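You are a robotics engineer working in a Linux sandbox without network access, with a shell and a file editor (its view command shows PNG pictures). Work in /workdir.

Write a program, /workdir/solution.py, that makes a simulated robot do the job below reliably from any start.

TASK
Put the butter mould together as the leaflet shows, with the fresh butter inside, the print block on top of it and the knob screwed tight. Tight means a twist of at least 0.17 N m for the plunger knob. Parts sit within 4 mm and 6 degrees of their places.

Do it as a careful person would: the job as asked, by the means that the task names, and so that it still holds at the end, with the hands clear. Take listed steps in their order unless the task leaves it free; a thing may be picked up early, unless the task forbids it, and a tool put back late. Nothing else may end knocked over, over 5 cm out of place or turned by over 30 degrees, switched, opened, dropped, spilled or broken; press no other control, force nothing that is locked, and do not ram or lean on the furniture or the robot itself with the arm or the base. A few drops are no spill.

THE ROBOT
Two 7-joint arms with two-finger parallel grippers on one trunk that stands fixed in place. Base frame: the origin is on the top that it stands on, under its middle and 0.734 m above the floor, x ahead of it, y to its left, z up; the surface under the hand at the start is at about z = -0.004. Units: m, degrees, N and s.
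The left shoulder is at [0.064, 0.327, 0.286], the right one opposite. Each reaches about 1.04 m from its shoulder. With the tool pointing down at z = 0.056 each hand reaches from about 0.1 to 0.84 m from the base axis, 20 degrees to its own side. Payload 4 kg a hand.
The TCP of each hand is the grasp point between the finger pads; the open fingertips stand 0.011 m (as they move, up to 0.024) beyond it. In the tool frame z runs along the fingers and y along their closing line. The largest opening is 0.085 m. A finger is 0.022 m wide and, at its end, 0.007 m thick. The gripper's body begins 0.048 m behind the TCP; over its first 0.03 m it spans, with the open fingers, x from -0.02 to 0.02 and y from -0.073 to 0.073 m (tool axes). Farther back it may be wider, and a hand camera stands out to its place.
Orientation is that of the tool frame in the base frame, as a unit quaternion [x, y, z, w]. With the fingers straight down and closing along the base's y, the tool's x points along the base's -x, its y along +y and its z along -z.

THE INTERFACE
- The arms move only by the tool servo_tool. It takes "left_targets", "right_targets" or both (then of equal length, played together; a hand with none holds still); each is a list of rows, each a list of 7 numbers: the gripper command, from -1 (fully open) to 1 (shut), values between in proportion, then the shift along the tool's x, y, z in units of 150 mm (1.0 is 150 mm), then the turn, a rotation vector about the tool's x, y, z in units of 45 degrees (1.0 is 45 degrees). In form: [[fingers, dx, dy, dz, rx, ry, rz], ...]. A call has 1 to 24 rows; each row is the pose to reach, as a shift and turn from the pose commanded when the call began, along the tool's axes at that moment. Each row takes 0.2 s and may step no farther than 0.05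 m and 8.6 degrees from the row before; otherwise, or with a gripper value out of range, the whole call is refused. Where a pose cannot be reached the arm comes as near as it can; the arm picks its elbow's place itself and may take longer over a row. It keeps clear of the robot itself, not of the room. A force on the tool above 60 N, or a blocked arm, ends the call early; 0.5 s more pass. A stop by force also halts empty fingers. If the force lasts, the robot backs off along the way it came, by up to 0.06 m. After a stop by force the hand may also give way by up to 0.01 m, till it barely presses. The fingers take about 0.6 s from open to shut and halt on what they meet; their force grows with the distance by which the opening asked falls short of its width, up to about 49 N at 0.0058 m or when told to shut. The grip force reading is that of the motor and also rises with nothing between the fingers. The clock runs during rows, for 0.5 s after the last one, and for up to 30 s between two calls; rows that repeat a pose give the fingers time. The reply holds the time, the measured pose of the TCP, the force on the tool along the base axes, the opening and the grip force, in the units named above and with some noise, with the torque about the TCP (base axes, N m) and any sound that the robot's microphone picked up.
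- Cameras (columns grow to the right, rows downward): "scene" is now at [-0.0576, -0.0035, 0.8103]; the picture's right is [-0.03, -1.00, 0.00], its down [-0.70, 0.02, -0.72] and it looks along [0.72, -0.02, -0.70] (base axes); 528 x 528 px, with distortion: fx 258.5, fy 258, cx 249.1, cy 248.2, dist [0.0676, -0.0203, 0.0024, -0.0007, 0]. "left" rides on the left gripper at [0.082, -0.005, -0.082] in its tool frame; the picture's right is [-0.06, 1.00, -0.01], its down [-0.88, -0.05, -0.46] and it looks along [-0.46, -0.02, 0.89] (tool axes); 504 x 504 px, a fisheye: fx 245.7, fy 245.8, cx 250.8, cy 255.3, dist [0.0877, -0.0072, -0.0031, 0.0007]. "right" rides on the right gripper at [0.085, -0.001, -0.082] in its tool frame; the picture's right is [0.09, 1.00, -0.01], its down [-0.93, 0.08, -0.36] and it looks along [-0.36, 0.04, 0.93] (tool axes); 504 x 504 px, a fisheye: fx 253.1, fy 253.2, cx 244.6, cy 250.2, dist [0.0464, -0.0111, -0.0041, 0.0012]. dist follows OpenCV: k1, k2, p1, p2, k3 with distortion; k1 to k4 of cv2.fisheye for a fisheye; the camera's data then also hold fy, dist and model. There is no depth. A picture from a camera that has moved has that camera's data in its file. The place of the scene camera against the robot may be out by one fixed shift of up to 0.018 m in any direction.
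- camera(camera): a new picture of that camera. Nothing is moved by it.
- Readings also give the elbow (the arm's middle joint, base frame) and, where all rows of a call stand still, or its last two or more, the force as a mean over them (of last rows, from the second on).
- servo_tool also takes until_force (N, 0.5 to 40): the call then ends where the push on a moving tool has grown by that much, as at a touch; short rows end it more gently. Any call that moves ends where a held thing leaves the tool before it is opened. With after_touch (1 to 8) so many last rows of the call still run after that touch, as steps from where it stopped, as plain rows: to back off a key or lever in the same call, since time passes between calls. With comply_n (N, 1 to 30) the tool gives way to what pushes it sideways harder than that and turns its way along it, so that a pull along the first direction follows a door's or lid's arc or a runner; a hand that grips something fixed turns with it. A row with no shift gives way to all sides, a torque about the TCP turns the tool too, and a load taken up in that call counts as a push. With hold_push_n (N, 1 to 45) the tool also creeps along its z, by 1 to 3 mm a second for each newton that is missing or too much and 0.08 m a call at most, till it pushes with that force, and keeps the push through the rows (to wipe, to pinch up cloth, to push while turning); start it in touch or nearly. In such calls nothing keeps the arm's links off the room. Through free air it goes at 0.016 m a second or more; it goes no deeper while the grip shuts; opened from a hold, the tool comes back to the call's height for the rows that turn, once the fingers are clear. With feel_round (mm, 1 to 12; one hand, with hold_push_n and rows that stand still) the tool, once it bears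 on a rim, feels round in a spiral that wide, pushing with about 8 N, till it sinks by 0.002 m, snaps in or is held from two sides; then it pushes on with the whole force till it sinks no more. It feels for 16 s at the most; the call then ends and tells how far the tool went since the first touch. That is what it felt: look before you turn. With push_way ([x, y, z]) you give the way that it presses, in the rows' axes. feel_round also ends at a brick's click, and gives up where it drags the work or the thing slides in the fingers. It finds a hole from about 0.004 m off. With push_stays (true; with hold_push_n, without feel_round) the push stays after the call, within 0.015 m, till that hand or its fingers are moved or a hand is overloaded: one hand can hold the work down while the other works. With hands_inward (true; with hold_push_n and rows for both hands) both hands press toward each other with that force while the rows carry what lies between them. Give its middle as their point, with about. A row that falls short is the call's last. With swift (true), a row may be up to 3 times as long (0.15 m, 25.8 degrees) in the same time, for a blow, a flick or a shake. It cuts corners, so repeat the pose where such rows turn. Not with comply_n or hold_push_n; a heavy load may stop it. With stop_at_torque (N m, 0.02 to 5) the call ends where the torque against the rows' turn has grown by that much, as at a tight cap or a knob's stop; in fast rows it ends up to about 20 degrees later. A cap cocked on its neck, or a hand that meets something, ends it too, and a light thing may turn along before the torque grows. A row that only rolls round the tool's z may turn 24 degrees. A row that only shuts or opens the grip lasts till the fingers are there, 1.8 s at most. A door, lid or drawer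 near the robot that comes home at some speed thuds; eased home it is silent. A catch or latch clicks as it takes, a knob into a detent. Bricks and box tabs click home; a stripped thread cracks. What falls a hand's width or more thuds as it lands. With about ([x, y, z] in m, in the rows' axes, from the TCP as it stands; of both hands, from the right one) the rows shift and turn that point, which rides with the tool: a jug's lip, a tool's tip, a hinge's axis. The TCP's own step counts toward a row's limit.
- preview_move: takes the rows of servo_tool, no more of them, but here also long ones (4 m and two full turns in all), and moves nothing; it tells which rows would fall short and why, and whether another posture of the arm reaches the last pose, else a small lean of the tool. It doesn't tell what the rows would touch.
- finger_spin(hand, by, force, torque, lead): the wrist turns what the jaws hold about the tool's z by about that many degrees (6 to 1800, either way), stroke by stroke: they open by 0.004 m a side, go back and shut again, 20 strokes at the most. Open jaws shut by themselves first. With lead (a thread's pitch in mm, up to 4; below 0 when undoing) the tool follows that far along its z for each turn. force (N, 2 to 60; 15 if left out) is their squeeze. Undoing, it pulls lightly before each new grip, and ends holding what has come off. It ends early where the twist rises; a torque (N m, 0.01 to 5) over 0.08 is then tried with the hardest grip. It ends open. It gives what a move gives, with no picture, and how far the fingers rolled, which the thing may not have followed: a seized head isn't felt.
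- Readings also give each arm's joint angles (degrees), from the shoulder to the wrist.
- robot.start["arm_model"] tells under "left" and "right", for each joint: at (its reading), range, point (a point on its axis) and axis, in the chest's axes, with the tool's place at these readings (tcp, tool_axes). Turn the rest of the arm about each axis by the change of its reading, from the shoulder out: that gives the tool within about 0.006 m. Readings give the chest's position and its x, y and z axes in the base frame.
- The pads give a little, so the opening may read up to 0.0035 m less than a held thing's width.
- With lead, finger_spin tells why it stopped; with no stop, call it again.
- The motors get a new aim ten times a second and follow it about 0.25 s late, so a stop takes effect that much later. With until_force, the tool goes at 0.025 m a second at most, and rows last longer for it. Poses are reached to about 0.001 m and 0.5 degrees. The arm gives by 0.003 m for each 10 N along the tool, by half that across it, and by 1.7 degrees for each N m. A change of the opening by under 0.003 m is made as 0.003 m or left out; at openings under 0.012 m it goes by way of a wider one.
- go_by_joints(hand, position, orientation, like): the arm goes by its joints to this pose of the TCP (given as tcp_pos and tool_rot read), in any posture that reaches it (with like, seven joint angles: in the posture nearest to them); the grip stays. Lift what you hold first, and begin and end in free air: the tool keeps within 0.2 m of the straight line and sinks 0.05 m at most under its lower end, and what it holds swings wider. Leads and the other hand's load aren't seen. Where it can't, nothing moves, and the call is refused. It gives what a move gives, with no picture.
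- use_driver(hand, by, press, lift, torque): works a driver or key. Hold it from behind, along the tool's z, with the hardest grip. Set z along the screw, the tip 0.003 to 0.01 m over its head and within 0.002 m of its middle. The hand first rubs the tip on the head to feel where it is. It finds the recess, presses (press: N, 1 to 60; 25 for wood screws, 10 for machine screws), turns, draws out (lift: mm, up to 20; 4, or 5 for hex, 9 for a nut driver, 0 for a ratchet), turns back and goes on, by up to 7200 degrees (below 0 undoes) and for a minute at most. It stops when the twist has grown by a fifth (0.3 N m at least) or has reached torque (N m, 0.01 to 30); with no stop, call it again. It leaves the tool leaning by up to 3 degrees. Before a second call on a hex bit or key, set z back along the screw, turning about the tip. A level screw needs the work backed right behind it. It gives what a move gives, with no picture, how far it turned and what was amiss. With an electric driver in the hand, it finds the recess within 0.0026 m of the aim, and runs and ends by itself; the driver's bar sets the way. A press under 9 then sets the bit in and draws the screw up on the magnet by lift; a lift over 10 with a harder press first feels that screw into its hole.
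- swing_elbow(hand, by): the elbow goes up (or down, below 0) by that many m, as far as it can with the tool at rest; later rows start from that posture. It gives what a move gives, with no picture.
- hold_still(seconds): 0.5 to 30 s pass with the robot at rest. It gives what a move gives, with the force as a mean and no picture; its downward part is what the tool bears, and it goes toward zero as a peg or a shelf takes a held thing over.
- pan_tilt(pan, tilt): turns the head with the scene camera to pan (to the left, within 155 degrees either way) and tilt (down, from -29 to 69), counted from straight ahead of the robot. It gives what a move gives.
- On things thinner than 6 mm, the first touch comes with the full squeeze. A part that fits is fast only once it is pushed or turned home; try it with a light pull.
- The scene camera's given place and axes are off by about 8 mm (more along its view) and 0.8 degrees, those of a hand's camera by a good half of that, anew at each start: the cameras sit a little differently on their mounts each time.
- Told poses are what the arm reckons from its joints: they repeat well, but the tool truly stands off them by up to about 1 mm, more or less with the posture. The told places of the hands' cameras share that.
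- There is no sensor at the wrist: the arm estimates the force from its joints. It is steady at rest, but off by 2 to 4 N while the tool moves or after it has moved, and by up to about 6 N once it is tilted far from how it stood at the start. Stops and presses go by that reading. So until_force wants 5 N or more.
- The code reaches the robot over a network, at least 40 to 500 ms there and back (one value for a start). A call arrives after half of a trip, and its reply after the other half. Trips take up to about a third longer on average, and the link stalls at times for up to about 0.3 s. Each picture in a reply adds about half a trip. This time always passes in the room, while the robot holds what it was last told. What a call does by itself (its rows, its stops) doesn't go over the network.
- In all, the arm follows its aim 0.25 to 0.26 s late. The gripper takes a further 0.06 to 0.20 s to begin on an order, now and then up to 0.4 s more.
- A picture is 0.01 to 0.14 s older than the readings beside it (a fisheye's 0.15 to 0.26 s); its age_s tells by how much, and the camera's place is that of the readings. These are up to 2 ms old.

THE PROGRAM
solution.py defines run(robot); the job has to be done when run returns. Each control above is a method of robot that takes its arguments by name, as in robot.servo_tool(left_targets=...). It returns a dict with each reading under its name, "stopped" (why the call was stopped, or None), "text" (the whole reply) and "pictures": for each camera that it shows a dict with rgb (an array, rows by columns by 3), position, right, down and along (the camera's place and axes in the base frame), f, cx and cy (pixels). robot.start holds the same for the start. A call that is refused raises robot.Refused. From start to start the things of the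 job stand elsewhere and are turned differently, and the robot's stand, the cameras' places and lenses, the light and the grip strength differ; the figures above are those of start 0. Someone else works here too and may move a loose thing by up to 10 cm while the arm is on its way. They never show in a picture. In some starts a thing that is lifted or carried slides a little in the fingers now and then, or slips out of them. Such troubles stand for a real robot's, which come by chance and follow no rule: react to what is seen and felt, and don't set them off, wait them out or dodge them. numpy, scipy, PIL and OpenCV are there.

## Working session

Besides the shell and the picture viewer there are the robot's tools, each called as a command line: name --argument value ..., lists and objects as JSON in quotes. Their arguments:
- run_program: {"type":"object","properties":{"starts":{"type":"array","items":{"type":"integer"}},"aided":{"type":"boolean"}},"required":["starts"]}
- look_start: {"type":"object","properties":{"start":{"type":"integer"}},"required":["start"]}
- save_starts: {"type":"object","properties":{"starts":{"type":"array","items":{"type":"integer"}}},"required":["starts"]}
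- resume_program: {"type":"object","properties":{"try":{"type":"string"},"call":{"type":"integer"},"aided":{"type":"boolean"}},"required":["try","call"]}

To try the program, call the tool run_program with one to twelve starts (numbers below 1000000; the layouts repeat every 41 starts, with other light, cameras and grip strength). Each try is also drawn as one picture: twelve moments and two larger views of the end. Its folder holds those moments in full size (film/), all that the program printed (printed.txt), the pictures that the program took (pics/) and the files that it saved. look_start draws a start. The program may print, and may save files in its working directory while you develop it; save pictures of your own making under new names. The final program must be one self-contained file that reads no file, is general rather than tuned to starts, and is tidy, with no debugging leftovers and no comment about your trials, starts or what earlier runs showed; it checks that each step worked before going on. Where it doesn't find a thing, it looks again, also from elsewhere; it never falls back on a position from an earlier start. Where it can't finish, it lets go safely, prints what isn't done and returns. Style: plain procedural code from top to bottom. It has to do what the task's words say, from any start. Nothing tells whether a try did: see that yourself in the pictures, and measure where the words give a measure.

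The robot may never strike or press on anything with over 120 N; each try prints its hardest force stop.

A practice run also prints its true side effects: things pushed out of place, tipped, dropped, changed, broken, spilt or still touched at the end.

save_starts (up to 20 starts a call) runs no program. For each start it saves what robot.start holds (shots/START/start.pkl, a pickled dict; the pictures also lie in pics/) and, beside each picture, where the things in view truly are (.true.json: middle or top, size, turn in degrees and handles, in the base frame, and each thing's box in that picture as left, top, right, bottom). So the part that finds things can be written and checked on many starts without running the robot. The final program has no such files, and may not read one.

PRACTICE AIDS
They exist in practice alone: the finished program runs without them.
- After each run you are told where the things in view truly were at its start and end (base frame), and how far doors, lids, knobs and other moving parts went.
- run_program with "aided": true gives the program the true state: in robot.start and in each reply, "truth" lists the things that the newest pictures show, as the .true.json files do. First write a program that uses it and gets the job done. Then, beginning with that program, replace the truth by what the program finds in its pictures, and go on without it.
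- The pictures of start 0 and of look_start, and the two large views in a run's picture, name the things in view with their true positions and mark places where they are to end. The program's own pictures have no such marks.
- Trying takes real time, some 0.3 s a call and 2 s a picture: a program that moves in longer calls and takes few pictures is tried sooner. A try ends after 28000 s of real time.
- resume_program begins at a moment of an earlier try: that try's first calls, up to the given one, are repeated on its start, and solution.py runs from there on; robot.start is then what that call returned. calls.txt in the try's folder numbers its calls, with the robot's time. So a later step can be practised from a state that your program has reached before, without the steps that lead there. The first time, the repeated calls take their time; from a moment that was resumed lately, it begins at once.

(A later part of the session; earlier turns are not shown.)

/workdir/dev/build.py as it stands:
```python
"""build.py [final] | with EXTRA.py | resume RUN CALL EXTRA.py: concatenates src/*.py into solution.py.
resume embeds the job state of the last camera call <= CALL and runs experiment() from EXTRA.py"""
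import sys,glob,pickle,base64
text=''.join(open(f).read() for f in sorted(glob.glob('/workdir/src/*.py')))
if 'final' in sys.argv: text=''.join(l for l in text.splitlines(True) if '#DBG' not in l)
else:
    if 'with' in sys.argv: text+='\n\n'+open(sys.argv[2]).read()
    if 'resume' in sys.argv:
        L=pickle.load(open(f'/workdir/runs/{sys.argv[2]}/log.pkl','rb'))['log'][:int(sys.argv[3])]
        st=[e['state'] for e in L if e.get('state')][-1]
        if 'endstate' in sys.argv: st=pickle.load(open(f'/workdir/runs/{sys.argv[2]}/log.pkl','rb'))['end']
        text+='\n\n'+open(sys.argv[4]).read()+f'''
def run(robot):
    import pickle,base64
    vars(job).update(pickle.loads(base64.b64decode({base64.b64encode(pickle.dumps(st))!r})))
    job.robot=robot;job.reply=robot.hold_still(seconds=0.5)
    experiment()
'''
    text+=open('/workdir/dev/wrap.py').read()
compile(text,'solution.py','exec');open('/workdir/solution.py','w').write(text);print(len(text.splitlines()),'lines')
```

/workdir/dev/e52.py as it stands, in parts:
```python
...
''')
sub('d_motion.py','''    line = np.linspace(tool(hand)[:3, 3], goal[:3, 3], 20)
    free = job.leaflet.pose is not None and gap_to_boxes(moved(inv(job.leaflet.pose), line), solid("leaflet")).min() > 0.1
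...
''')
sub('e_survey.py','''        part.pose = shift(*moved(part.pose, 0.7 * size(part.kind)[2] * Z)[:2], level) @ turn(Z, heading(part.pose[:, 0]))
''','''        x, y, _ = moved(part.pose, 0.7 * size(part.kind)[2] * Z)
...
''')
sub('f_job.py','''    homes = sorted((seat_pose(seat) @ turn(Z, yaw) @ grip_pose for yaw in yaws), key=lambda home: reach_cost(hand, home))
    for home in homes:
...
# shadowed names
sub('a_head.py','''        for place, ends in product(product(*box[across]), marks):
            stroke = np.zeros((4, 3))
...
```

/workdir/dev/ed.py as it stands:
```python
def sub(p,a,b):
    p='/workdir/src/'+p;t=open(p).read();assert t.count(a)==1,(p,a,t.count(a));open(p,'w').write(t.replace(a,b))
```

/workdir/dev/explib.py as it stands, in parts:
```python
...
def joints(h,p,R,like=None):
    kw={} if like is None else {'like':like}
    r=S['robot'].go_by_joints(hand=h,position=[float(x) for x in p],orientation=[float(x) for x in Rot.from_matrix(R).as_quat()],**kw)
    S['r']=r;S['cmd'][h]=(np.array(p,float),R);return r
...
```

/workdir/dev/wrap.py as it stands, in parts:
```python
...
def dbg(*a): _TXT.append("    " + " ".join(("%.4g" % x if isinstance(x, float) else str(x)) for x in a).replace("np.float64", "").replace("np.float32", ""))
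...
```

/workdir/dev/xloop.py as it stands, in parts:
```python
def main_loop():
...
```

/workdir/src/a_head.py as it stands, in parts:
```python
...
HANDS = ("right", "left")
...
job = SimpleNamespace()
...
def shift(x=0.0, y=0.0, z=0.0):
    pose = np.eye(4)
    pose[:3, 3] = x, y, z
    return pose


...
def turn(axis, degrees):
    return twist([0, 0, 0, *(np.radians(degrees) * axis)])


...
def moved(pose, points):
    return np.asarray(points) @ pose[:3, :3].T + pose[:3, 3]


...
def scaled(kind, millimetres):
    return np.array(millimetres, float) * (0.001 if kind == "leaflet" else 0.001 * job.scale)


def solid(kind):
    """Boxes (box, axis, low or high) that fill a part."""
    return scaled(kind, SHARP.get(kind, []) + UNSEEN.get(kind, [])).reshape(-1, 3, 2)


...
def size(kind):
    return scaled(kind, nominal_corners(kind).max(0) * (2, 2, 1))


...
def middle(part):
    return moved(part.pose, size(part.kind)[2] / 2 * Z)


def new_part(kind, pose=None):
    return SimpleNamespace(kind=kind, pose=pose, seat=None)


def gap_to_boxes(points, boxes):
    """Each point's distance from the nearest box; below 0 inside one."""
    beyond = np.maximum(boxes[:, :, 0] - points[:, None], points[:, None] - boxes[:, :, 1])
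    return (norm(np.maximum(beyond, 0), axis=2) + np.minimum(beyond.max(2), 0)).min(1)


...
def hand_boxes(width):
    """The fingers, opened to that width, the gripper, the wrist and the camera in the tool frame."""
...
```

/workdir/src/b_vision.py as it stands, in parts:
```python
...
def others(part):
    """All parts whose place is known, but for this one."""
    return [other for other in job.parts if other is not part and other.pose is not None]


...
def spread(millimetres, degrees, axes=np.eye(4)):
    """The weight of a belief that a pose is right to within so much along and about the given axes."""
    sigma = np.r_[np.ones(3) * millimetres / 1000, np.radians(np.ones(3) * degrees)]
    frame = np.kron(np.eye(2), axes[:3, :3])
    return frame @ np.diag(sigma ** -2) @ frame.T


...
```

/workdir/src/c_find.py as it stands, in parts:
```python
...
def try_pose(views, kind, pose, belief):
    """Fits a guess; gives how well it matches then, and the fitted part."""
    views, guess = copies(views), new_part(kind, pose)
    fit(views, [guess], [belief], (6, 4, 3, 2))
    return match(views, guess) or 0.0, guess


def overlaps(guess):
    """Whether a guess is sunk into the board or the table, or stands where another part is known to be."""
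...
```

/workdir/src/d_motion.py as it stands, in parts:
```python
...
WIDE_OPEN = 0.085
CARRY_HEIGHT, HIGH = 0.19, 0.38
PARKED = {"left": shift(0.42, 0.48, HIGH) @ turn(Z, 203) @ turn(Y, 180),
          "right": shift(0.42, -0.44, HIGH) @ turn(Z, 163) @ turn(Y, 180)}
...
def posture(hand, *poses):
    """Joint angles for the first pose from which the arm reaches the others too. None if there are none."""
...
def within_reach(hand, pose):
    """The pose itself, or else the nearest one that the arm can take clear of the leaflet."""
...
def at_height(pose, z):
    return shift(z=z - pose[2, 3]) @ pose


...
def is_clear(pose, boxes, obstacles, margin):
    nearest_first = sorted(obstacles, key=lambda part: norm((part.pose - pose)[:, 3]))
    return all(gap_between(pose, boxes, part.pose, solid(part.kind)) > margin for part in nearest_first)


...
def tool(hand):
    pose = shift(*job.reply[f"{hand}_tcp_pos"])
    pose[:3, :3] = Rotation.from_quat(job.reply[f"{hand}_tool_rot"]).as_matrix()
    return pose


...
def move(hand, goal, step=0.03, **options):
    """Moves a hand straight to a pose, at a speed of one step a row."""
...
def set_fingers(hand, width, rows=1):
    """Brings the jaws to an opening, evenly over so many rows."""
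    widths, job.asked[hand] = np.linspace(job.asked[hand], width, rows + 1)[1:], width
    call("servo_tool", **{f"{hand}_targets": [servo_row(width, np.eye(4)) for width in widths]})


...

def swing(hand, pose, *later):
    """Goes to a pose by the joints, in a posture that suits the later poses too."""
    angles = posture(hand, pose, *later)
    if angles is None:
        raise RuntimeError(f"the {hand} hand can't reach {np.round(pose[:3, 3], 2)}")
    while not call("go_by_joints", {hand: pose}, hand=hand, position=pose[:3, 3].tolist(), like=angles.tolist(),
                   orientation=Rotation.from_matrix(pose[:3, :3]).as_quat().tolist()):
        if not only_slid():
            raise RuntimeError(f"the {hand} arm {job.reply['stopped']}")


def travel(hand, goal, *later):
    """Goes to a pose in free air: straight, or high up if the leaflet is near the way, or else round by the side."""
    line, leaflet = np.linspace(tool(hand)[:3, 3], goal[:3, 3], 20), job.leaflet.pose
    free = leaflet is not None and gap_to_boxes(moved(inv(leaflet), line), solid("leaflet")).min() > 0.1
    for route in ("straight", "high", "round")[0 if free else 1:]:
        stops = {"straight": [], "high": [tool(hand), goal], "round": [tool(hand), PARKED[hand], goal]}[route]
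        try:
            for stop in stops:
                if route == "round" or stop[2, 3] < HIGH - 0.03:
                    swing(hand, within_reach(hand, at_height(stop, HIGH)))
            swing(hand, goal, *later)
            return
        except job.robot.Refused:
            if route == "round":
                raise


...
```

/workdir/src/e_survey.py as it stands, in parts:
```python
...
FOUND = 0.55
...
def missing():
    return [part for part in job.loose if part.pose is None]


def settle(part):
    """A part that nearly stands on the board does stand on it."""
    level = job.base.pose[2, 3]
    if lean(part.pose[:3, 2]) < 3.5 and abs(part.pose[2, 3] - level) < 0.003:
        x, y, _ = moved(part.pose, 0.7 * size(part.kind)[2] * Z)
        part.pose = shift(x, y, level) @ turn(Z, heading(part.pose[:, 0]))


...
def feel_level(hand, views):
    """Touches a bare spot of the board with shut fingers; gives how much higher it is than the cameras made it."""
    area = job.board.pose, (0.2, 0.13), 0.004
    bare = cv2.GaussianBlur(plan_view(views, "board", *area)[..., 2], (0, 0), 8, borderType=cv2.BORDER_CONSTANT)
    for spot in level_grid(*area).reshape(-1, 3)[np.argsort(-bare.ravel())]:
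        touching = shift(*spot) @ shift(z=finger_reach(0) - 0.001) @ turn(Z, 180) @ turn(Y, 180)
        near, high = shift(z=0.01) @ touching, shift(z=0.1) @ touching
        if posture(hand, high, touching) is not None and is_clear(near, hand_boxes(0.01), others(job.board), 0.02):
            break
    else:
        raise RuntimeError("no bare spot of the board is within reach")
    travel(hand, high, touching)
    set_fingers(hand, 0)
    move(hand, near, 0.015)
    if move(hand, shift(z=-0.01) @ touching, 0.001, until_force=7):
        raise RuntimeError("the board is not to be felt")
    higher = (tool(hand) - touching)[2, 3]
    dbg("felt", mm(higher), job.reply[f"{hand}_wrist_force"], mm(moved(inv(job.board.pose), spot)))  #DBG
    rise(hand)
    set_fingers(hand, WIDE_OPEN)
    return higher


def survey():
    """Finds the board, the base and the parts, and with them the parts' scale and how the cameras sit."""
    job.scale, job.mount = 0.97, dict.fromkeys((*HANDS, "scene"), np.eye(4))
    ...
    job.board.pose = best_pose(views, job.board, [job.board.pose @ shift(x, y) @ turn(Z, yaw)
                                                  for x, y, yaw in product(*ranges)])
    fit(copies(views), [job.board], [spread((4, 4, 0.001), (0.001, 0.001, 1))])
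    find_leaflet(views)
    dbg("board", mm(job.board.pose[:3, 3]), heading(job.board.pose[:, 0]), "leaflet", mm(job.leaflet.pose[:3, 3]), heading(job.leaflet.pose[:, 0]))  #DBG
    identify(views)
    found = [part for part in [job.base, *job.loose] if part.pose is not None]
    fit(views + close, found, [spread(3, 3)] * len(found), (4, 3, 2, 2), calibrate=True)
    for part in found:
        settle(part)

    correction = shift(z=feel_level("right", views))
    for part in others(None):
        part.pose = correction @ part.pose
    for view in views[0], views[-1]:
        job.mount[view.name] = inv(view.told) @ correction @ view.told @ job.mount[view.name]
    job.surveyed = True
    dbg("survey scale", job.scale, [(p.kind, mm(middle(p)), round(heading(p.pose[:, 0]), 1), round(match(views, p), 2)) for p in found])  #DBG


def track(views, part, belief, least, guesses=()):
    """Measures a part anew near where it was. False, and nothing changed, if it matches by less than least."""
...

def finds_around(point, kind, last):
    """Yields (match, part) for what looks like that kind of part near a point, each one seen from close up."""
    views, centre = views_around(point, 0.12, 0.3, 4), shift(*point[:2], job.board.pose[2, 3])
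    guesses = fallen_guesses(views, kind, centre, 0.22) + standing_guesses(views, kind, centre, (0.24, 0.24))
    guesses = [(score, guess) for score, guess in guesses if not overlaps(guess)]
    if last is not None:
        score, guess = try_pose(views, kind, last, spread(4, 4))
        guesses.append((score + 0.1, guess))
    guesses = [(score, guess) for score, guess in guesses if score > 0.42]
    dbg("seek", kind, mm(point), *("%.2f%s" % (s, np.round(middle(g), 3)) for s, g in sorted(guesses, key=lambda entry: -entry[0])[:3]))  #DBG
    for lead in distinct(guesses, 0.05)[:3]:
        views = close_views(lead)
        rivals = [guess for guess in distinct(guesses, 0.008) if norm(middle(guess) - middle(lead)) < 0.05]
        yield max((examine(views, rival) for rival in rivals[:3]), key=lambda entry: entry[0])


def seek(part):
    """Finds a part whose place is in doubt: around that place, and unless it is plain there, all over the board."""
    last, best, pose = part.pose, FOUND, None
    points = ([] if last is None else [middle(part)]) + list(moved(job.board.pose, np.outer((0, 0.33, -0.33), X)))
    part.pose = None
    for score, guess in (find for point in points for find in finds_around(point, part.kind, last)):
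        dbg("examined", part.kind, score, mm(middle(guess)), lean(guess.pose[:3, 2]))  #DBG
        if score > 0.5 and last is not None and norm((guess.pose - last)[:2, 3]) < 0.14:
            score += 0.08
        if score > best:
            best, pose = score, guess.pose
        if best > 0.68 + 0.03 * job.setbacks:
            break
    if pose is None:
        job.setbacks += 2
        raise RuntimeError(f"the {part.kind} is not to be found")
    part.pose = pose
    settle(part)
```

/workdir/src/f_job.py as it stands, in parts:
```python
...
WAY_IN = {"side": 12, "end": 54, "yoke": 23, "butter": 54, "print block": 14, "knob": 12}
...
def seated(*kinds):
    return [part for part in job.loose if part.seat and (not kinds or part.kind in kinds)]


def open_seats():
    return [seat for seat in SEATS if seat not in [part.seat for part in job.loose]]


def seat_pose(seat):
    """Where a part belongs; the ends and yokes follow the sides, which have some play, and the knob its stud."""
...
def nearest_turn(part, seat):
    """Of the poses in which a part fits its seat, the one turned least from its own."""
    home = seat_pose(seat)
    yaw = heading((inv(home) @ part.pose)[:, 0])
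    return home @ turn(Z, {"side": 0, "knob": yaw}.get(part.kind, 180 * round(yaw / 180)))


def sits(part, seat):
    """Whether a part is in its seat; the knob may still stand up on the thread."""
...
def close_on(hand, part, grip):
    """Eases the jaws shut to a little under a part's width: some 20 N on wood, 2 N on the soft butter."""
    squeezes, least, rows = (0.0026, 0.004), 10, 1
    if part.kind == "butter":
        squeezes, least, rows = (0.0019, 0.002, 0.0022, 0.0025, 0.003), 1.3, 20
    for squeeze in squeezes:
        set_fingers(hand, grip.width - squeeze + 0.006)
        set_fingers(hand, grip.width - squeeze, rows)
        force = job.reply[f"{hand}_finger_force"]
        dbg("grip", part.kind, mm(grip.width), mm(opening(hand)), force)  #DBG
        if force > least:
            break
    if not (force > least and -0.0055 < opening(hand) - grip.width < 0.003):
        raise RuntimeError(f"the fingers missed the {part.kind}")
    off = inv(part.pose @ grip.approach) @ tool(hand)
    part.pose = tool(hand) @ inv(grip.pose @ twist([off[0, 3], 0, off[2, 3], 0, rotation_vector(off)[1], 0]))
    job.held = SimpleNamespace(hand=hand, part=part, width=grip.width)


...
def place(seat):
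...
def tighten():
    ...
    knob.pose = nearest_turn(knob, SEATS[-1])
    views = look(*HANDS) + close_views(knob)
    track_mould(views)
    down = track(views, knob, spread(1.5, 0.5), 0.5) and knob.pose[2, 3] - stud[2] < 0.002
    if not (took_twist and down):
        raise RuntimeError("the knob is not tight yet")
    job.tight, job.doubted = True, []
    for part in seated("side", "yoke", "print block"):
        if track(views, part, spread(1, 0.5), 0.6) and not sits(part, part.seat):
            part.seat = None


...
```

```bash
cd /workdir/dev && python3 - <<'E'
from ed import sub
# 1: the touch
sub('e_survey.py','''    move(hand, near, 0.015)
    if move(hand, shift(z=-0.01) @ touching, 0.001, until_force=7):
        raise RuntimeError("the board is not to be felt")
    higher = (tool(hand) - touching)[2, 3]
''','''    if move(hand, near, 0.005, until_force=8):
        move(hand, shift(z=-0.01) @ touching, 0.001, until_force=7)
    higher = (tool(hand) - touching)[2, 3]
''')
sub('e_survey.py','''    set_fingers(hand, WIDE_OPEN)
    return higher
''','''    set_fingers(hand, WIDE_OPEN)
    if abs(higher) > 0.007:
        job.failed_grips.append((hand, touching))
        raise RuntimeError("the board is not to be felt where it was seen")
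    return higher
''')
sub('e_survey.py','''        if posture(hand, high, touching) is not None and is_clear(near, hand_boxes(0.01), others(job.board), 0.02):
''','''        if (all(norm(spot - tried[:3, 3]) > 0.07 for _, tried in job.failed_grips)
                and posture(hand, high, touching) is not None
                and is_clear(near, hand_boxes(0.01), others(job.board), 0.02)):
''')
sub('e_survey.py','''    for part in found:
        settle(part)

''','''    for part in found:
        settle(part)
    for part in missing():
        seek(part)

''')
# 2: the way round
sub('d_motion.py','''def travel(hand, goal, *later):
    """Goes to a pose in free air: straight, or high up if the leaflet is near the way, or else round by the side."""
    line, leaflet = np.linspace(tool(hand)[:3, 3], goal[:3, 3], 20), job.leaflet.pose
    free = leaflet is not None and gap_to_boxes(moved(inv(leaflet), line), solid("leaflet")).min() > 0.1
    for route in ("straight", "high", "round")[0 if free else 1:]:
        stops = {"straight": [], "high": [tool(hand), goal], "round": [tool(hand), PARKED[hand], goal]}[route]
        try:
            for stop in stops:
                if route == "round" or stop[2, 3] < HIGH - 0.03:
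                    swing(hand, within_reach(hand, at_height(stop, HIGH)))
            swing(hand, goal, *later)
            return
        except job.robot.Refused:
            if route == "round":
                raise
''','''def overhead(hand, pose, last_joint):
    """A pose high over this one, with the fingers straight down and the last joint near that angle."""
    poses = [within_reach(hand, shift(*pose[:2, 3], HIGH) @ turn(Z, yaw) @ turn(Y, 180)) for yaw in range(0, 360, 30)]
    return min(poses, key=lambda pose: abs(posture(hand, pose)[6] - last_joint))


def travel(hand, goal, *later):
    """Goes to a pose in free air, in a posture that suits the later poses too.

    The way is straight, or high up if the leaflet is near it, or else round by the side with the hand upright.
    """
    angles = posture(hand, goal, *later)
    if angles is None:
        raise RuntimeError(f"the {hand} hand can't reach {np.round(goal[:3, 3], 2)}")
    line, leaflet = np.linspace(tool(hand)[:3, 3], goal[:3, 3], 20), job.leaflet.pose
    if leaflet is not None and gap_to_boxes(moved(inv(leaflet), line), solid("leaflet")).min() > 0.1:
        with suppress(job.robot.Refused):
            swing(hand, goal, angles)
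            return
    with suppress(job.robot.Refused):
        for stop in tool(hand), goal:
            if stop[2, 3] < HIGH - 0.03:
                swing(hand, within_reach(hand, at_height(stop, HIGH)))
        swing(hand, goal, angles)
        return
    swing(hand, overhead(hand, tool(hand), job.reply[f"{hand}_joint angles"][6]))
    swing(hand, PARKED[hand])
    swing(hand, overhead(hand, goal, angles[6]))
    swing(hand, goal, angles)
''')
sub('d_motion.py','''def swing(hand, pose, *later):
    """Goes to a pose by the joints, in a posture that suits the later poses too."""
    angles = posture(hand, pose, *later)
    if angles is None:
        raise RuntimeError(f"the {hand} hand can't reach {np.round(pose[:3, 3], 2)}")
''','''def swing(hand, pose, angles=None):
    """Goes to a pose by the joints."""
    angles = posture(hand, pose) if angles is None else angles
''')
# 3: a part that fell into its seat
sub('e_survey.py','''    guesses = [(score, guess) for score, guess in guesses if not overlaps(guess)]
    if last''','''    guesses = [(score, guess) for score, guess in guesses + seat_guesses(views, kind) if not overlaps(guess)]
    if last''')
sub('e_survey.py','''def finds_around(point, kind, last):''','''def seat_guesses(views, kind):
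    """Guesses (match, part) for a part that has dropped into an open seat, wholly or part of the way."""
    guesses = [try_pose(views, kind, shift(z=short) @ seat_pose(seat), spread(4, 4))
               for seat in open_seats() if seat[0] == kind for short in scaled(kind, range(0, WAY_IN[kind], 10))]
    return [(score, guess) for score, guess in guesses if score > 0.7]


def finds_around(point, kind, last):''')
sub('e_survey.py','''    last, best, pose = part.pose, FOUND, None
    points = ([] if last is None else [middle(part)]) + list(moved(job.board.pose, np.outer((0, 0.33, -0.33), X)))
    part.pose = None
''','''    if part.pose is not None:
        part.pose, part.last = None, part.pose
    last, best, pose = part.last, FOUND, None
    points = [] if last is None else [middle(new_part(part.kind, last))]
    points.extend(moved(job.board.pose, np.outer((0, 0.33, -0.33), X)))
''')
sub('a_head.py',"pose=pose, seat=None)","pose=pose, last=None, seat=None)")
# 4: butter
sub('f_job.py',"squeezes, least, rows = (0.0019, 0.002, 0.0022, 0.0025, 0.003), 1.3, 20","squeezes, least, rows = np.arange(0.0018, 0.0037, 0.0003), 2.55 if job.setbacks else 2.25, 20")
sub('f_job.py',"some 20 N on wood, 2 N on the soft butter","some 20 N on wood, 2.5 N on the soft butter")
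# 5: final check
sub('f_job.py',"if track(views, part, spread(1, 0.5), 0.6) and not sits(part, part.seat):","if track(views, part, spread(1, 0.5), 0.75, [nearest_turn(part, part.seat)]) and not sits(part, part.seat):")
E
grep -n "swing(" ../src/*.py; cat > x20.py <<'E'
exec(open('/workdir/dev/xloop.py').read()) if False else None
E
cat xloop.py > x20.py; cat >> x20.py <<'E'
def experiment():
    global STOP
    for p in job.parts: p.last = None
    job.aimed = {h: tool(h) for h in HANDS}
    n = len(seated())
    STOP = lambda: len(seated()) > n
    if job.reply["clock"] > 400:
        job.asked = {"right": WIDE_OPEN, "left": 0.0076}
        part = job.held.part
        job.held = SimpleNamespace(hand="left", part=part, width=size("side")[1])
        try: place(open_seats()[0])
        except (RuntimeError, job.robot.Refused) as t: dbg("TROUBLE", t); print(t)
    main_loop()
E
python3 build2.py x20.py 047_start7007:190
```

```text
../src/d_motion.py:155:def swing(hand, pose, angles=None):
../src/d_motion.py:181:            swing(hand, goal, angles)
../src/d_motion.py:186:                swing(hand, within_reach(hand, at_height(stop, HIGH)))
../src/d_motion.py:187:        swing(hand, goal, angles)
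../src/d_motion.py:189:    swing(hand, overhead(hand, tool(hand), job.reply[f"{hand}_joint angles"][6]))
../src/d_motion.py:190:    swing(hand, PARKED[hand])
../src/d_motion.py:191:    swing(hand, overhead(hand, goal, angles[6]))
../src/d_motion.py:192:    swing(hand, goal, angles)
[463.5]
```

resume_program --try "047_start7007" --call 190 --aided true

```text
start 7007: the program ran to its end; ended at 518 s after 27 calls; force stops 0; side effects: none; picture: runs/048_start7007/film.png
truly, at the start (base frame, m): mould base middle [0.417, 0.081, 0.02], turned 49.0 degrees; long mould side middle [0.224, -0.084, 0.036], turned 49.0 degrees; short mould end middle [0.34, -0.099, 0.031], turned 49.0 degrees; yoke middle [0.305, -0.249, 0.02], turned -60.0 degrees; long mould side middle [0.554, 0.294, 0.036], turned 49.0 degrees; short mould end middle [0.584, 0.181, 0.031], turned -131.0 degrees; yoke middle [0.67, 0.177, 0.02], turned 8.0 degrees; block of fresh butter middle [0.577, 0.029, 0.024], turned -20.0 degrees; print block middle [0.412, -0.166, 0.024], turned -153.0 degrees; plunger knob middle [0.645, 0.097, 0.023], turned 133.0 degrees; butter mould leaflet middle [0.257, 0.283, 0.127], turned 58.0 degrees; black work board middle [0.459, 0.044, 0.006], turned 49.0 degrees
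truly, at the end (base frame, m): mould base middle [0.417, 0.081, 0.02], turned 49.0 degrees; long mould side middle [0.44, 0.061, 0.053], turned 49.0 degrees; short mould end middle [0.34, -0.099, 0.031], turned 49.0 degrees; yoke middle [0.305, -0.249, 0.02], turned -60.0 degrees; long mould side middle [0.554, 0.294, 0.036], turned 49.0 degrees; short mould end middle [0.584, 0.181, 0.031], turned -131.0 degrees; yoke middle [0.67, 0.177, 0.02], turned 8.0 degrees; block of fresh butter middle [0.577, 0.029, 0.024], turned -20.0 degrees; print block middle [0.412, -0.166, 0.024], turned -153.0 degrees; plunger knob middle [0.645, 0.097, 0.023], turned 133.0 degrees; butter mould leaflet middle [0.257, 0.283, 0.127], turned 58.0 degrees
[('side', 0, 33, 18, 180), ('end', -55, 0, 30, 90), ('end', 55, 0, 30, 90), ('yoke', -75, 0, 61, 90), ('yoke', 75, 0, 61, 90), ('butter', 0, 0, 30, 0), ('print block', 0, 0, 70, 0), ('knob', 0, 0, 98, 0)] False
cpu 3 calls 27
```

```bash
cd /workdir && head -14 runs/048_start7007/log.txt | cut -c1-200
```

```text
2 go_by_joints REFUSED it found no way there; nothing moved
3 go_by_joints REFUSED it found no way there; nothing moved
4 t468.7 go_by l  p[571.2, 26.4, 379.9] F[2.0, 1.2, -0.2] w9.9 g23.6 q[31, 46, 2, 24, -2, 110, -150]
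5 t477.0 go_by l  p[419.9, 480.0, 380.3] F[1.0, 3.1, -1.9] w9.9 g23.6 q[-24, 10, -1, 81, 0, 88, -1]
6 t482.4 go_by l  p[472.0, 98.9, 379.8] F[2.2, 1.8, -1.6] w9.9 g23.3 q[28, 22, -2, 66, 0, 92, 90]
7 t484.3 go_by l  p[472.3, 98.2, 254.1] F[1.4, 0.2, -0.4] w9.9 g23.8 q[28, 25, -2, 85, 1, 70, 101]
8 t488.3 go_by r  p[554.6, -138.5, 254.5] F[-0.2, -1.9, -1.1] w85.3 g0.1 q[5, 41, 1, 65, -29, 89, -60]
10 camera ['right']
11 camera ['left']
    track side *0.83 d[0.7, 0.7, 0.1] r[-0.0, -0.4, 0.0] | 0.83 
    track base *0.93 d[0.1, -0.1, 0.0] r[-0.0, -0.0, -0.0] | 0.93 
    guides [] last d[0.0, 0.0, -0.2] r[-0.0, 0.0, 0.0]
12 t493.3 servo l  p[472.4, 97.5, 104.5] F[0.9, 1.5, -0.9] w9.9 g24.1
13 t494.6 servo l  p[472.7, 97.9, 104.2] F[0.9, 1.3, -0.9] w9.9 g39.6
```

```bash
cd /workdir && python3 dev/build.py && awk 'length>120 && !/#DBG/' src/*.py; df -h /workdir | tail -1; du -sh runs
```

```text
1885 lines
/dev/vda        252G  9.3G   72G  12% /
7.7G	runs
```

run_program --starts '[20486,7007,75,68,101,102,103,104,105,106]' --aided true

```text
start 20486: the program ran to its end; ended at 1076 s after 466 calls; force stops 0; side effects: none; picture: runs/049_start20486/film.png
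truly, at the start (base frame, m): mould base middle [0.436, 0.047, 0.021], turned 50.0 degrees; long mould side middle [0.236, -0.133, 0.039], turned 50.0 degrees; short mould end middle [0.36, -0.146, 0.033], turned 50.0 degrees; yoke middle [0.38, -0.193, 0.021], turned -124.0 degrees; long mould side middle [0.594, 0.266, 0.039], turned 53.0 degrees; short mould end middle [0.611, 0.132, 0.033], turned -134.0 degrees; yoke middle [0.627, 0.24, 0.021], turned 124.0 degrees; block of fresh butter middle [0.522, -0.092, 0.026], turned -44.0 degrees; print block middle [0.576, -0.015, 0.026], turned 77.0 degrees; plunger knob middle [0.666, 0.11, 0.025], turned -124.0 degrees; black work board middle [0.481, 0.009, 0.006], turned 50.0 degrees; butter mould leaflet middle [0.225, 0.197, 0.127], turned 54.0 degrees
truly, at the end (base frame, m): mould base middle [0.437, 0.046, 0.021], turned 50.0 degrees; long mould side middle [0.461, 0.025, 0.056], turned 50.0 degrees; short mould end middle [0.402, 0.004, 0.062], turned 50.0 degrees; yoke middle [0.389, -0.01, 0.082], turned -130.0 degrees; long mould side middle [0.412, 0.067, 0.056], turned -130.0 degrees; short mould end middle [0.472, 0.088, 0.062], turned -130.0 degrees; yoke middle [0.484, 0.103, 0.082], turned 50.0 degrees; print block middle [0.437, 0.045, 0.095], turned 51.0 degrees; plunger knob middle [0.437, 0.045, 0.121], turned -42.0 degrees
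The mould is together and the knob is tight.
cpu 68 calls 466

start 7007: the program ran to its end; ended at 863 s after 424 calls; force stops 0; side effects: none; picture: runs/049_start7007/film.png
truly, at the start (base frame, m): mould base middle [0.417, 0.081, 0.02], turned 49.0 degrees; long mould side middle [0.224, -0.084, 0.036], turned 49.0 degrees; short mould end middle [0.34, -0.099, 0.031], turned 49.0 degrees; yoke middle [0.305, -0.249, 0.02], turned -60.0 degrees; long mould side middle [0.554, 0.294, 0.036], turned 49.0 degrees; short mould end middle [0.584, 0.181, 0.031], turned -131.0 degrees; yoke middle [0.67, 0.177, 0.02], turned 8.0 degrees; block of fresh butter middle [0.577, 0.029, 0.024], turned -20.0 degrees; print block middle [0.412, -0.166, 0.024], turned -153.0 degrees; plunger knob middle [0.645, 0.097, 0.023], turned 133.0 degrees; butter mould leaflet middle [0.257, 0.283, 0.127], turned 58.0 degrees; black work board middle [0.459, 0.044, 0.006], turned 49.0 degrees
truly, at the end (base frame, m): mould base middle [0.419, 0.08, 0.02], turned 49.0 degrees; long mould side middle [0.441, 0.059, 0.053], turned 49.0 degrees; short mould end middle [0.385, 0.041, 0.059], turned -132.0 degrees; yoke middle [0.372, 0.028, 0.077], turned 49.0 degrees; long mould side middle [0.396, 0.1, 0.053], turned -131.0 degrees; short mould end middle [0.453, 0.118, 0.059], turned -132.0 degrees; yoke middle [0.464, 0.132, 0.077], turned 49.0 degrees; print block middle [0.418, 0.079, 0.089], turned -131.0 degrees; plunger knob middle [0.418, 0.079, 0.114], turned -161.0 degrees; butter mould leaflet middle [0.257, 0.283, 0.127], turned 58.0 degrees
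The mould is together and the knob is tight.
cpu 41 calls 424

start 75: the program ran to its end; ended at 827 s after 427 calls; force stops 0; side effects: none; picture: runs/049_start75/film.png
truly, at the start (base frame, m): mould base middle [0.423, -0.007, 0.024], turned 43.0 degrees; long mould side middle [0.205, -0.16, 0.041], turned 43.0 degrees; short mould end middle [0.325, -0.187, 0.035], turned -137.0 degrees; yoke middle [0.199, -0.254, 0.024], turned 169.0 degrees; long mould side middle [0.587, 0.202, 0.041], turned 43.0 degrees; short mould end middle [0.608, 0.081, 0.035], turned -137.0 degrees; yoke middle [0.704, 0.2, 0.024], turned -134.0 degrees; block of fresh butter middle [0.456, -0.226, 0.028], turned -42.0 degrees; print block middle [0.389, -0.292, 0.028], turned -176.0 degrees; plunger knob middle [0.656, 0.079, 0.027], turned 144.0 degrees; butter mould leaflet middle [0.254, 0.159, 0.13], turned 44.0 degrees; black work board middle [0.463, -0.05, 0.009], turned 43.0 degrees
truly, at the end (base frame, m): mould base middle [0.424, -0.008, 0.024], turned 43.0 degrees; long mould side middle [0.402, 0.016, 0.059], turned -137.0 degrees; short mould end middle [0.384, -0.045, 0.064], turned -138.0 degrees; yoke middle [0.477, 0.042, 0.084], turned -137.0 degrees; long mould side middle [0.445, -0.031, 0.059], turned 43.0 degrees; short mould end middle [0.463, 0.029, 0.064], turned -138.0 degrees; yoke middle [0.371, -0.058, 0.084], turned -137.0 degrees; print block middle [0.424, -0.008, 0.097], turned -136.0 degrees; plunger knob middle [0.424, -0.008, 0.123], turned -56.0 degrees
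The mould is together and the knob is tight.
cpu 42 calls 427

start 68: the program ran to its end; ended at 844 s after 436 calls; force stops 0; side effects: none; picture: runs/049_start68/film.png
truly, at the start (base frame, m): mould base middle [0.436, 0.047, 0.021], turned 50.0 degrees; long mould side middle [0.236, -0.133, 0.039], turned 50.0 degrees; short mould end middle [0.36, -0.145, 0.033], turned 50.0 degrees; yoke middle [0.38, -0.193, 0.021], turned -124.0 degrees; long mould side middle [0.594, 0.266, 0.039], turned 53.0 degrees; short mould end middle [0.61, 0.132, 0.033], turned -133.0 degrees; yoke middle [0.627, 0.24, 0.021], turned 124.0 degrees; block of fresh butter middle [0.522, -0.092, 0.026], turned -44.0 degrees; print block middle [0.576, -0.015, 0.026], turned 77.0 degrees; plunger knob middle [0.666, 0.11, 0.025], turned -124.0 degrees; butter mould leaflet middle [0.225, 0.197, 0.127], turned 54.0 degrees; black work board middle [0.481, 0.009, 0.006], turned 50.0 degrees
truly, at the end (base frame, m): mould base middle [0.437, 0.046, 0.021], turned 50.0 degrees; long mould side middle [0.461, 0.025, 0.056], turned 50.0 degrees; short mould end middle [0.401, 0.005, 0.062], turned 49.0 degrees; yoke middle [0.389, -0.01, 0.082], turned -130.0 degrees; long mould side middle [0.412, 0.068, 0.056], turned -130.0 degrees; short mould end middle [0.471, 0.089, 0.062], turned -131.0 degrees; yoke middle [0.483, 0.103, 0.082], turned 50.0 degrees; print block middle [0.437, 0.046, 0.095], turned 51.0 degrees; plunger knob middle [0.437, 0.046, 0.121], turned -30.0 degrees
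The mould is together and the knob is tight.
cpu 44 calls 436

start 101: the program ran to its end; ended at 846 s after 422 calls; force stops 0; side effects: none; picture: runs/049_start101/film.png
truly, at the start (base frame, m): mould base middle [0.489, -0.002, 0.022], turned 93.0 degrees; long mould side middle [0.465, -0.272, 0.039], turned 93.0 degrees; short mould end middle [0.565, -0.196, 0.033], turned 93.0 degrees; yoke middle [0.408, -0.318, 0.016], turned 155.0 degrees; long mould side middle [0.434, 0.263, 0.039], turned 93.0 degrees; short mould end middle [0.542, 0.199, 0.033], turned 92.0 degrees; yoke middle [0.608, 0.314, 0.022], turned -78.0 degrees; block of fresh butter middle [0.675, -0.053, 0.027], turned -165.0 degrees; print block middle [0.706, 0.171, 0.027], turned -86.0 degrees; plunger knob middle [0.682, 0.248, 0.025], turned -31.0 degrees; butter mould leaflet middle [0.246, 0.038, 0.127], turned 97.0 degrees; black work board middle [0.548, 0.001, 0.007], turned 93.0 degrees
truly, at the end (base frame, m): mould base middle [0.49, -0.003, 0.022], turned 93.0 degrees; long mould side middle [0.457, -0.005, 0.057], turned -87.0 degrees; short mould end middle [0.493, -0.058, 0.063], turned 93.0 degrees; yoke middle [0.486, 0.072, 0.083], turned -87.0 degrees; long mould side middle [0.523, -0.001, 0.057], turned 93.0 degrees; short mould end middle [0.487, 0.052, 0.063], turned 93.0 degrees; yoke middle [0.494, -0.077, 0.083], turned -87.0 degrees; print block middle [0.49, -0.003, 0.096], turned -89.0 degrees; plunger knob middle [0.49, -0.003, 0.122], turned 21.0 degrees
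The mould is together and the knob is tight.
cpu 44 calls 422

start 102: the program ran to its end; ended at 985 s after 461 calls; force stops 0; side effects: none; picture: runs/049_start102/film.png
truly, at the start (base frame, m): mould base middle [0.411, 0.006, 0.024], turned 38.0 degrees; long mould side middle [0.182, -0.126, 0.041], turned 38.0 degrees; short mould end middle [0.298, -0.164, 0.036], turned 38.0 degrees; yoke middle [0.338, -0.29, 0.024], turned 104.0 degrees; long mould side middle [0.602, 0.175, 0.041], turned 44.0 degrees; short mould end middle [0.608, 0.099, 0.036], turned -125.0 degrees; yoke middle [0.783, 0.096, 0.024], turned -100.0 degrees; block of fresh butter middle [0.563, -0.09, 0.029], turned -145.0 degrees; print block middle [0.466, -0.192, 0.029], turned 159.0 degrees; plunger knob middle [0.674, -0.037, 0.027], turned -67.0 degrees; butter mould leaflet middle [0.235, 0.168, 0.13], turned 36.0 degrees; black work board middle [0.447, -0.04, 0.009], turned 38.0 degrees
truly, at the end (base frame, m): mould base middle [0.413, 0.005, 0.024], turned 38.0 degrees; long mould side middle [0.393, 0.03, 0.059], turned -142.0 degrees; short mould end middle [0.37, -0.029, 0.065], turned -142.0 degrees; yoke middle [0.356, -0.04, 0.084], turned -142.0 degrees; long mould side middle [0.432, -0.021, 0.059], turned 38.0 degrees; short mould end middle [0.455, 0.038, 0.065], turned -142.0 degrees; yoke middle [0.47, 0.05, 0.084], turned -142.0 degrees; print block middle [0.412, 0.005, 0.097], turned -143.0 degrees; plunger knob middle [0.412, 0.005, 0.122], turned 112.0 degrees
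Setback: the print block is not where it was.
The mould is together and the knob is tight.
cpu 53 calls 461

start 103: the program ran to its end; ended at 871 s after 417 calls; force stops 0; side effects: none; picture: runs/049_start103/film.png
truly, at the start (base frame, m): mould base middle [0.437, -0.086, 0.021], turned 92.0 degrees; long mould side middle [0.405, -0.354, 0.039], turned 92.0 degrees; short mould end middle [0.507, -0.282, 0.033], turned -90.0 degrees; yoke middle [0.504, -0.408, 0.021], turned 117.0 degrees; long mould side middle [0.391, 0.179, 0.039], turned 92.0 degrees; short mould end middle [0.482, 0.113, 0.033], turned 91.0 degrees; yoke middle [0.473, 0.245, 0.021], turned -73.0 degrees; block of fresh butter middle [0.646, -0.262, 0.026], turned -132.0 degrees; print block middle [0.607, -0.004, 0.026], turned 74.0 degrees; plunger knob middle [0.618, 0.212, 0.024], turned -157.0 degrees; black work board middle [0.497, -0.085, 0.006], turned 92.0 degrees; butter mould leaflet middle [0.189, -0.055, 0.127], turned 89.0 degrees
truly, at the end (base frame, m): mould base middle [0.438, -0.088, 0.021], turned 91.0 degrees; long mould side middle [0.406, -0.088, 0.056], turned -89.0 degrees; short mould end middle [0.44, -0.142, 0.062], turned -89.0 degrees; yoke middle [0.44, -0.162, 0.082], turned 91.0 degrees; long mould side middle [0.471, -0.087, 0.056], turned 91.0 degrees; short mould end middle [0.437, -0.033, 0.062], turned 91.0 degrees; yoke middle [0.437, -0.014, 0.082], turned -89.0 degrees; print block middle [0.439, -0.087, 0.095], turned 89.0 degrees; plunger knob middle [0.439, -0.087, 0.121], turned 114.0 degrees
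The mould is together and the knob is tight.
cpu 44 calls 417

start 104: the program ran to its end; ended at 1095 s after 472 calls; force stops 0; side effects: none; picture: runs/049_start104/film.png
truly, at the start (base frame, m): mould base middle [0.422, 0.039, 0.021], turned 51.0 degrees; long mould side middle [0.231, -0.137, 0.038], turned 51.0 degrees; short mould end middle [0.35, -0.148, 0.033], turned 51.0 degrees; yoke middle [0.35, -0.252, 0.021], turned 110.0 degrees; long mould side middle [0.554, 0.262, 0.038], turned 51.0 degrees; short mould end middle [0.574, 0.137, 0.033], turned -134.0 degrees; yoke middle [0.752, 0.179, 0.021], turned -137.0 degrees; block of fresh butter middle [0.474, -0.149, 0.026], turned 75.0 degrees; print block middle [0.591, -0.075, 0.026], turned -13.0 degrees; plunger knob middle [0.653, 0.125, 0.025], turned -42.0 degrees; black work board middle [0.466, 0.003, 0.007], turned 51.0 degrees; butter mould leaflet middle [0.24, 0.217, 0.128], turned 48.0 degrees
truly, at the end (base frame, m): mould base middle [0.424, 0.038, 0.021], turned 51.0 degrees; long mould side middle [0.448, 0.017, 0.055], turned 51.0 degrees; short mould end middle [0.39, -0.003, 0.061], turned 50.0 degrees; yoke middle [0.378, -0.017, 0.08], turned 51.0 degrees; long mould side middle [0.4, 0.058, 0.055], turned -129.0 degrees; short mould end middle [0.457, 0.079, 0.061], turned -130.0 degrees; yoke middle [0.469, 0.093, 0.08], turned -129.0 degrees; print block middle [0.423, 0.037, 0.092], turned 50.0 degrees; plunger knob middle [0.423, 0.037, 0.118], turned -121.0 degrees; butter mould leaflet middle [0.24, 0.217, 0.128], turned 48.0 degrees
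Setback: the side slipped out of the fingers.
The mould is together and the knob is tight.
cpu 52 calls 472

start 105: the program ran to its end; ended at 866 s after 426 calls; force stops 0; side effects: none; picture: runs/049_start105/film.png
truly, at the start (base frame, m): mould base middle [0.452, 0.057, 0.024], turned 93.0 degrees; long mould side middle [0.427, -0.215, 0.042], turned 93.0 degrees; short mould end middle [0.528, -0.139, 0.036], turned -87.0 degrees; yoke middle [0.511, -0.236, 0.024], turned 27.0 degrees; long mould side middle [0.397, 0.324, 0.042], turned 93.0 degrees; short mould end middle [0.505, 0.26, 0.036], turned -87.0 degrees; yoke middle [0.47, 0.399, 0.024], turned 162.0 degrees; block of fresh butter middle [0.65, -0.141, 0.029], turned 8.0 degrees; print block middle [0.676, 0.073, 0.029], turned -28.0 degrees; plunger knob middle [0.63, 0.276, 0.027], turned -89.0 degrees; butter mould leaflet middle [0.199, 0.057, 0.13], turned 94.0 degrees; black work board middle [0.511, 0.06, 0.009], turned 93.0 degrees
truly, at the end (base frame, m): mould base middle [0.453, 0.056, 0.024], turned 93.0 degrees; long mould side middle [0.486, 0.059, 0.06], turned 93.0 degrees; short mould end middle [0.455, 0.002, 0.066], turned -87.0 degrees; yoke middle [0.457, -0.018, 0.086], turned 93.0 degrees; long mould side middle [0.42, 0.055, 0.06], turned -87.0 degrees; short mould end middle [0.45, 0.112, 0.066], turned -87.0 degrees; yoke middle [0.449, 0.131, 0.086], turned 93.0 degrees; print block middle [0.453, 0.057, 0.099], turned -86.0 degrees; plunger knob middle [0.453, 0.057, 0.125], turned 66.0 degrees
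The mould is together and the knob is tight.
cpu 47 calls 426

start 106: the program ran to its end; ended at 902 s after 426 calls; force stops 0; side effects: none; picture: runs/049_start106/film.png
truly, at the start (base frame, m): mould base middle [0.438, 0.036, 0.024], turned 43.0 degrees; long mould side middle [0.226, -0.108, 0.041], turned 43.0 degrees; short mould end middle [0.341, -0.136, 0.036], turned 43.0 degrees; yoke middle [0.411, -0.239, 0.024], turned -29.0 degrees; long mould side middle [0.599, 0.235, 0.041], turned 43.0 degrees; short mould end middle [0.617, 0.118, 0.036], turned -137.0 degrees; yoke middle [0.748, 0.114, 0.024], turned 174.0 degrees; block of fresh butter middle [0.529, -0.137, 0.029], turned 38.0 degrees; print block middle [0.634, -0.027, 0.029], turned -159.0 degrees; plunger knob middle [0.686, 0.102, 0.028], turned 47.0 degrees; butter mould leaflet middle [0.232, 0.2, 0.132], turned 36.0 degrees; black work board middle [0.476, -0.006, 0.01], turned 43.0 degrees
truly, at the end (base frame, m): mould base middle [0.44, 0.035, 0.024], turned 43.0 degrees; long mould side middle [0.46, 0.012, 0.058], turned 42.0 degrees; short mould end middle [0.401, 0.0, 0.064], turned -139.0 degrees; yoke middle [0.388, -0.013, 0.083], turned 42.0 degrees; long mould side middle [0.419, 0.058, 0.058], turned -138.0 degrees; short mould end middle [0.478, 0.07, 0.064], turned -138.0 degrees; yoke middle [0.492, 0.082, 0.083], turned -138.0 degrees; print block middle [0.44, 0.035, 0.095], turned -138.0 degrees; plunger knob middle [0.44, 0.035, 0.12], turned 148.0 degrees
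The mould is together and the knob is tight.
cpu 44 calls 426
```

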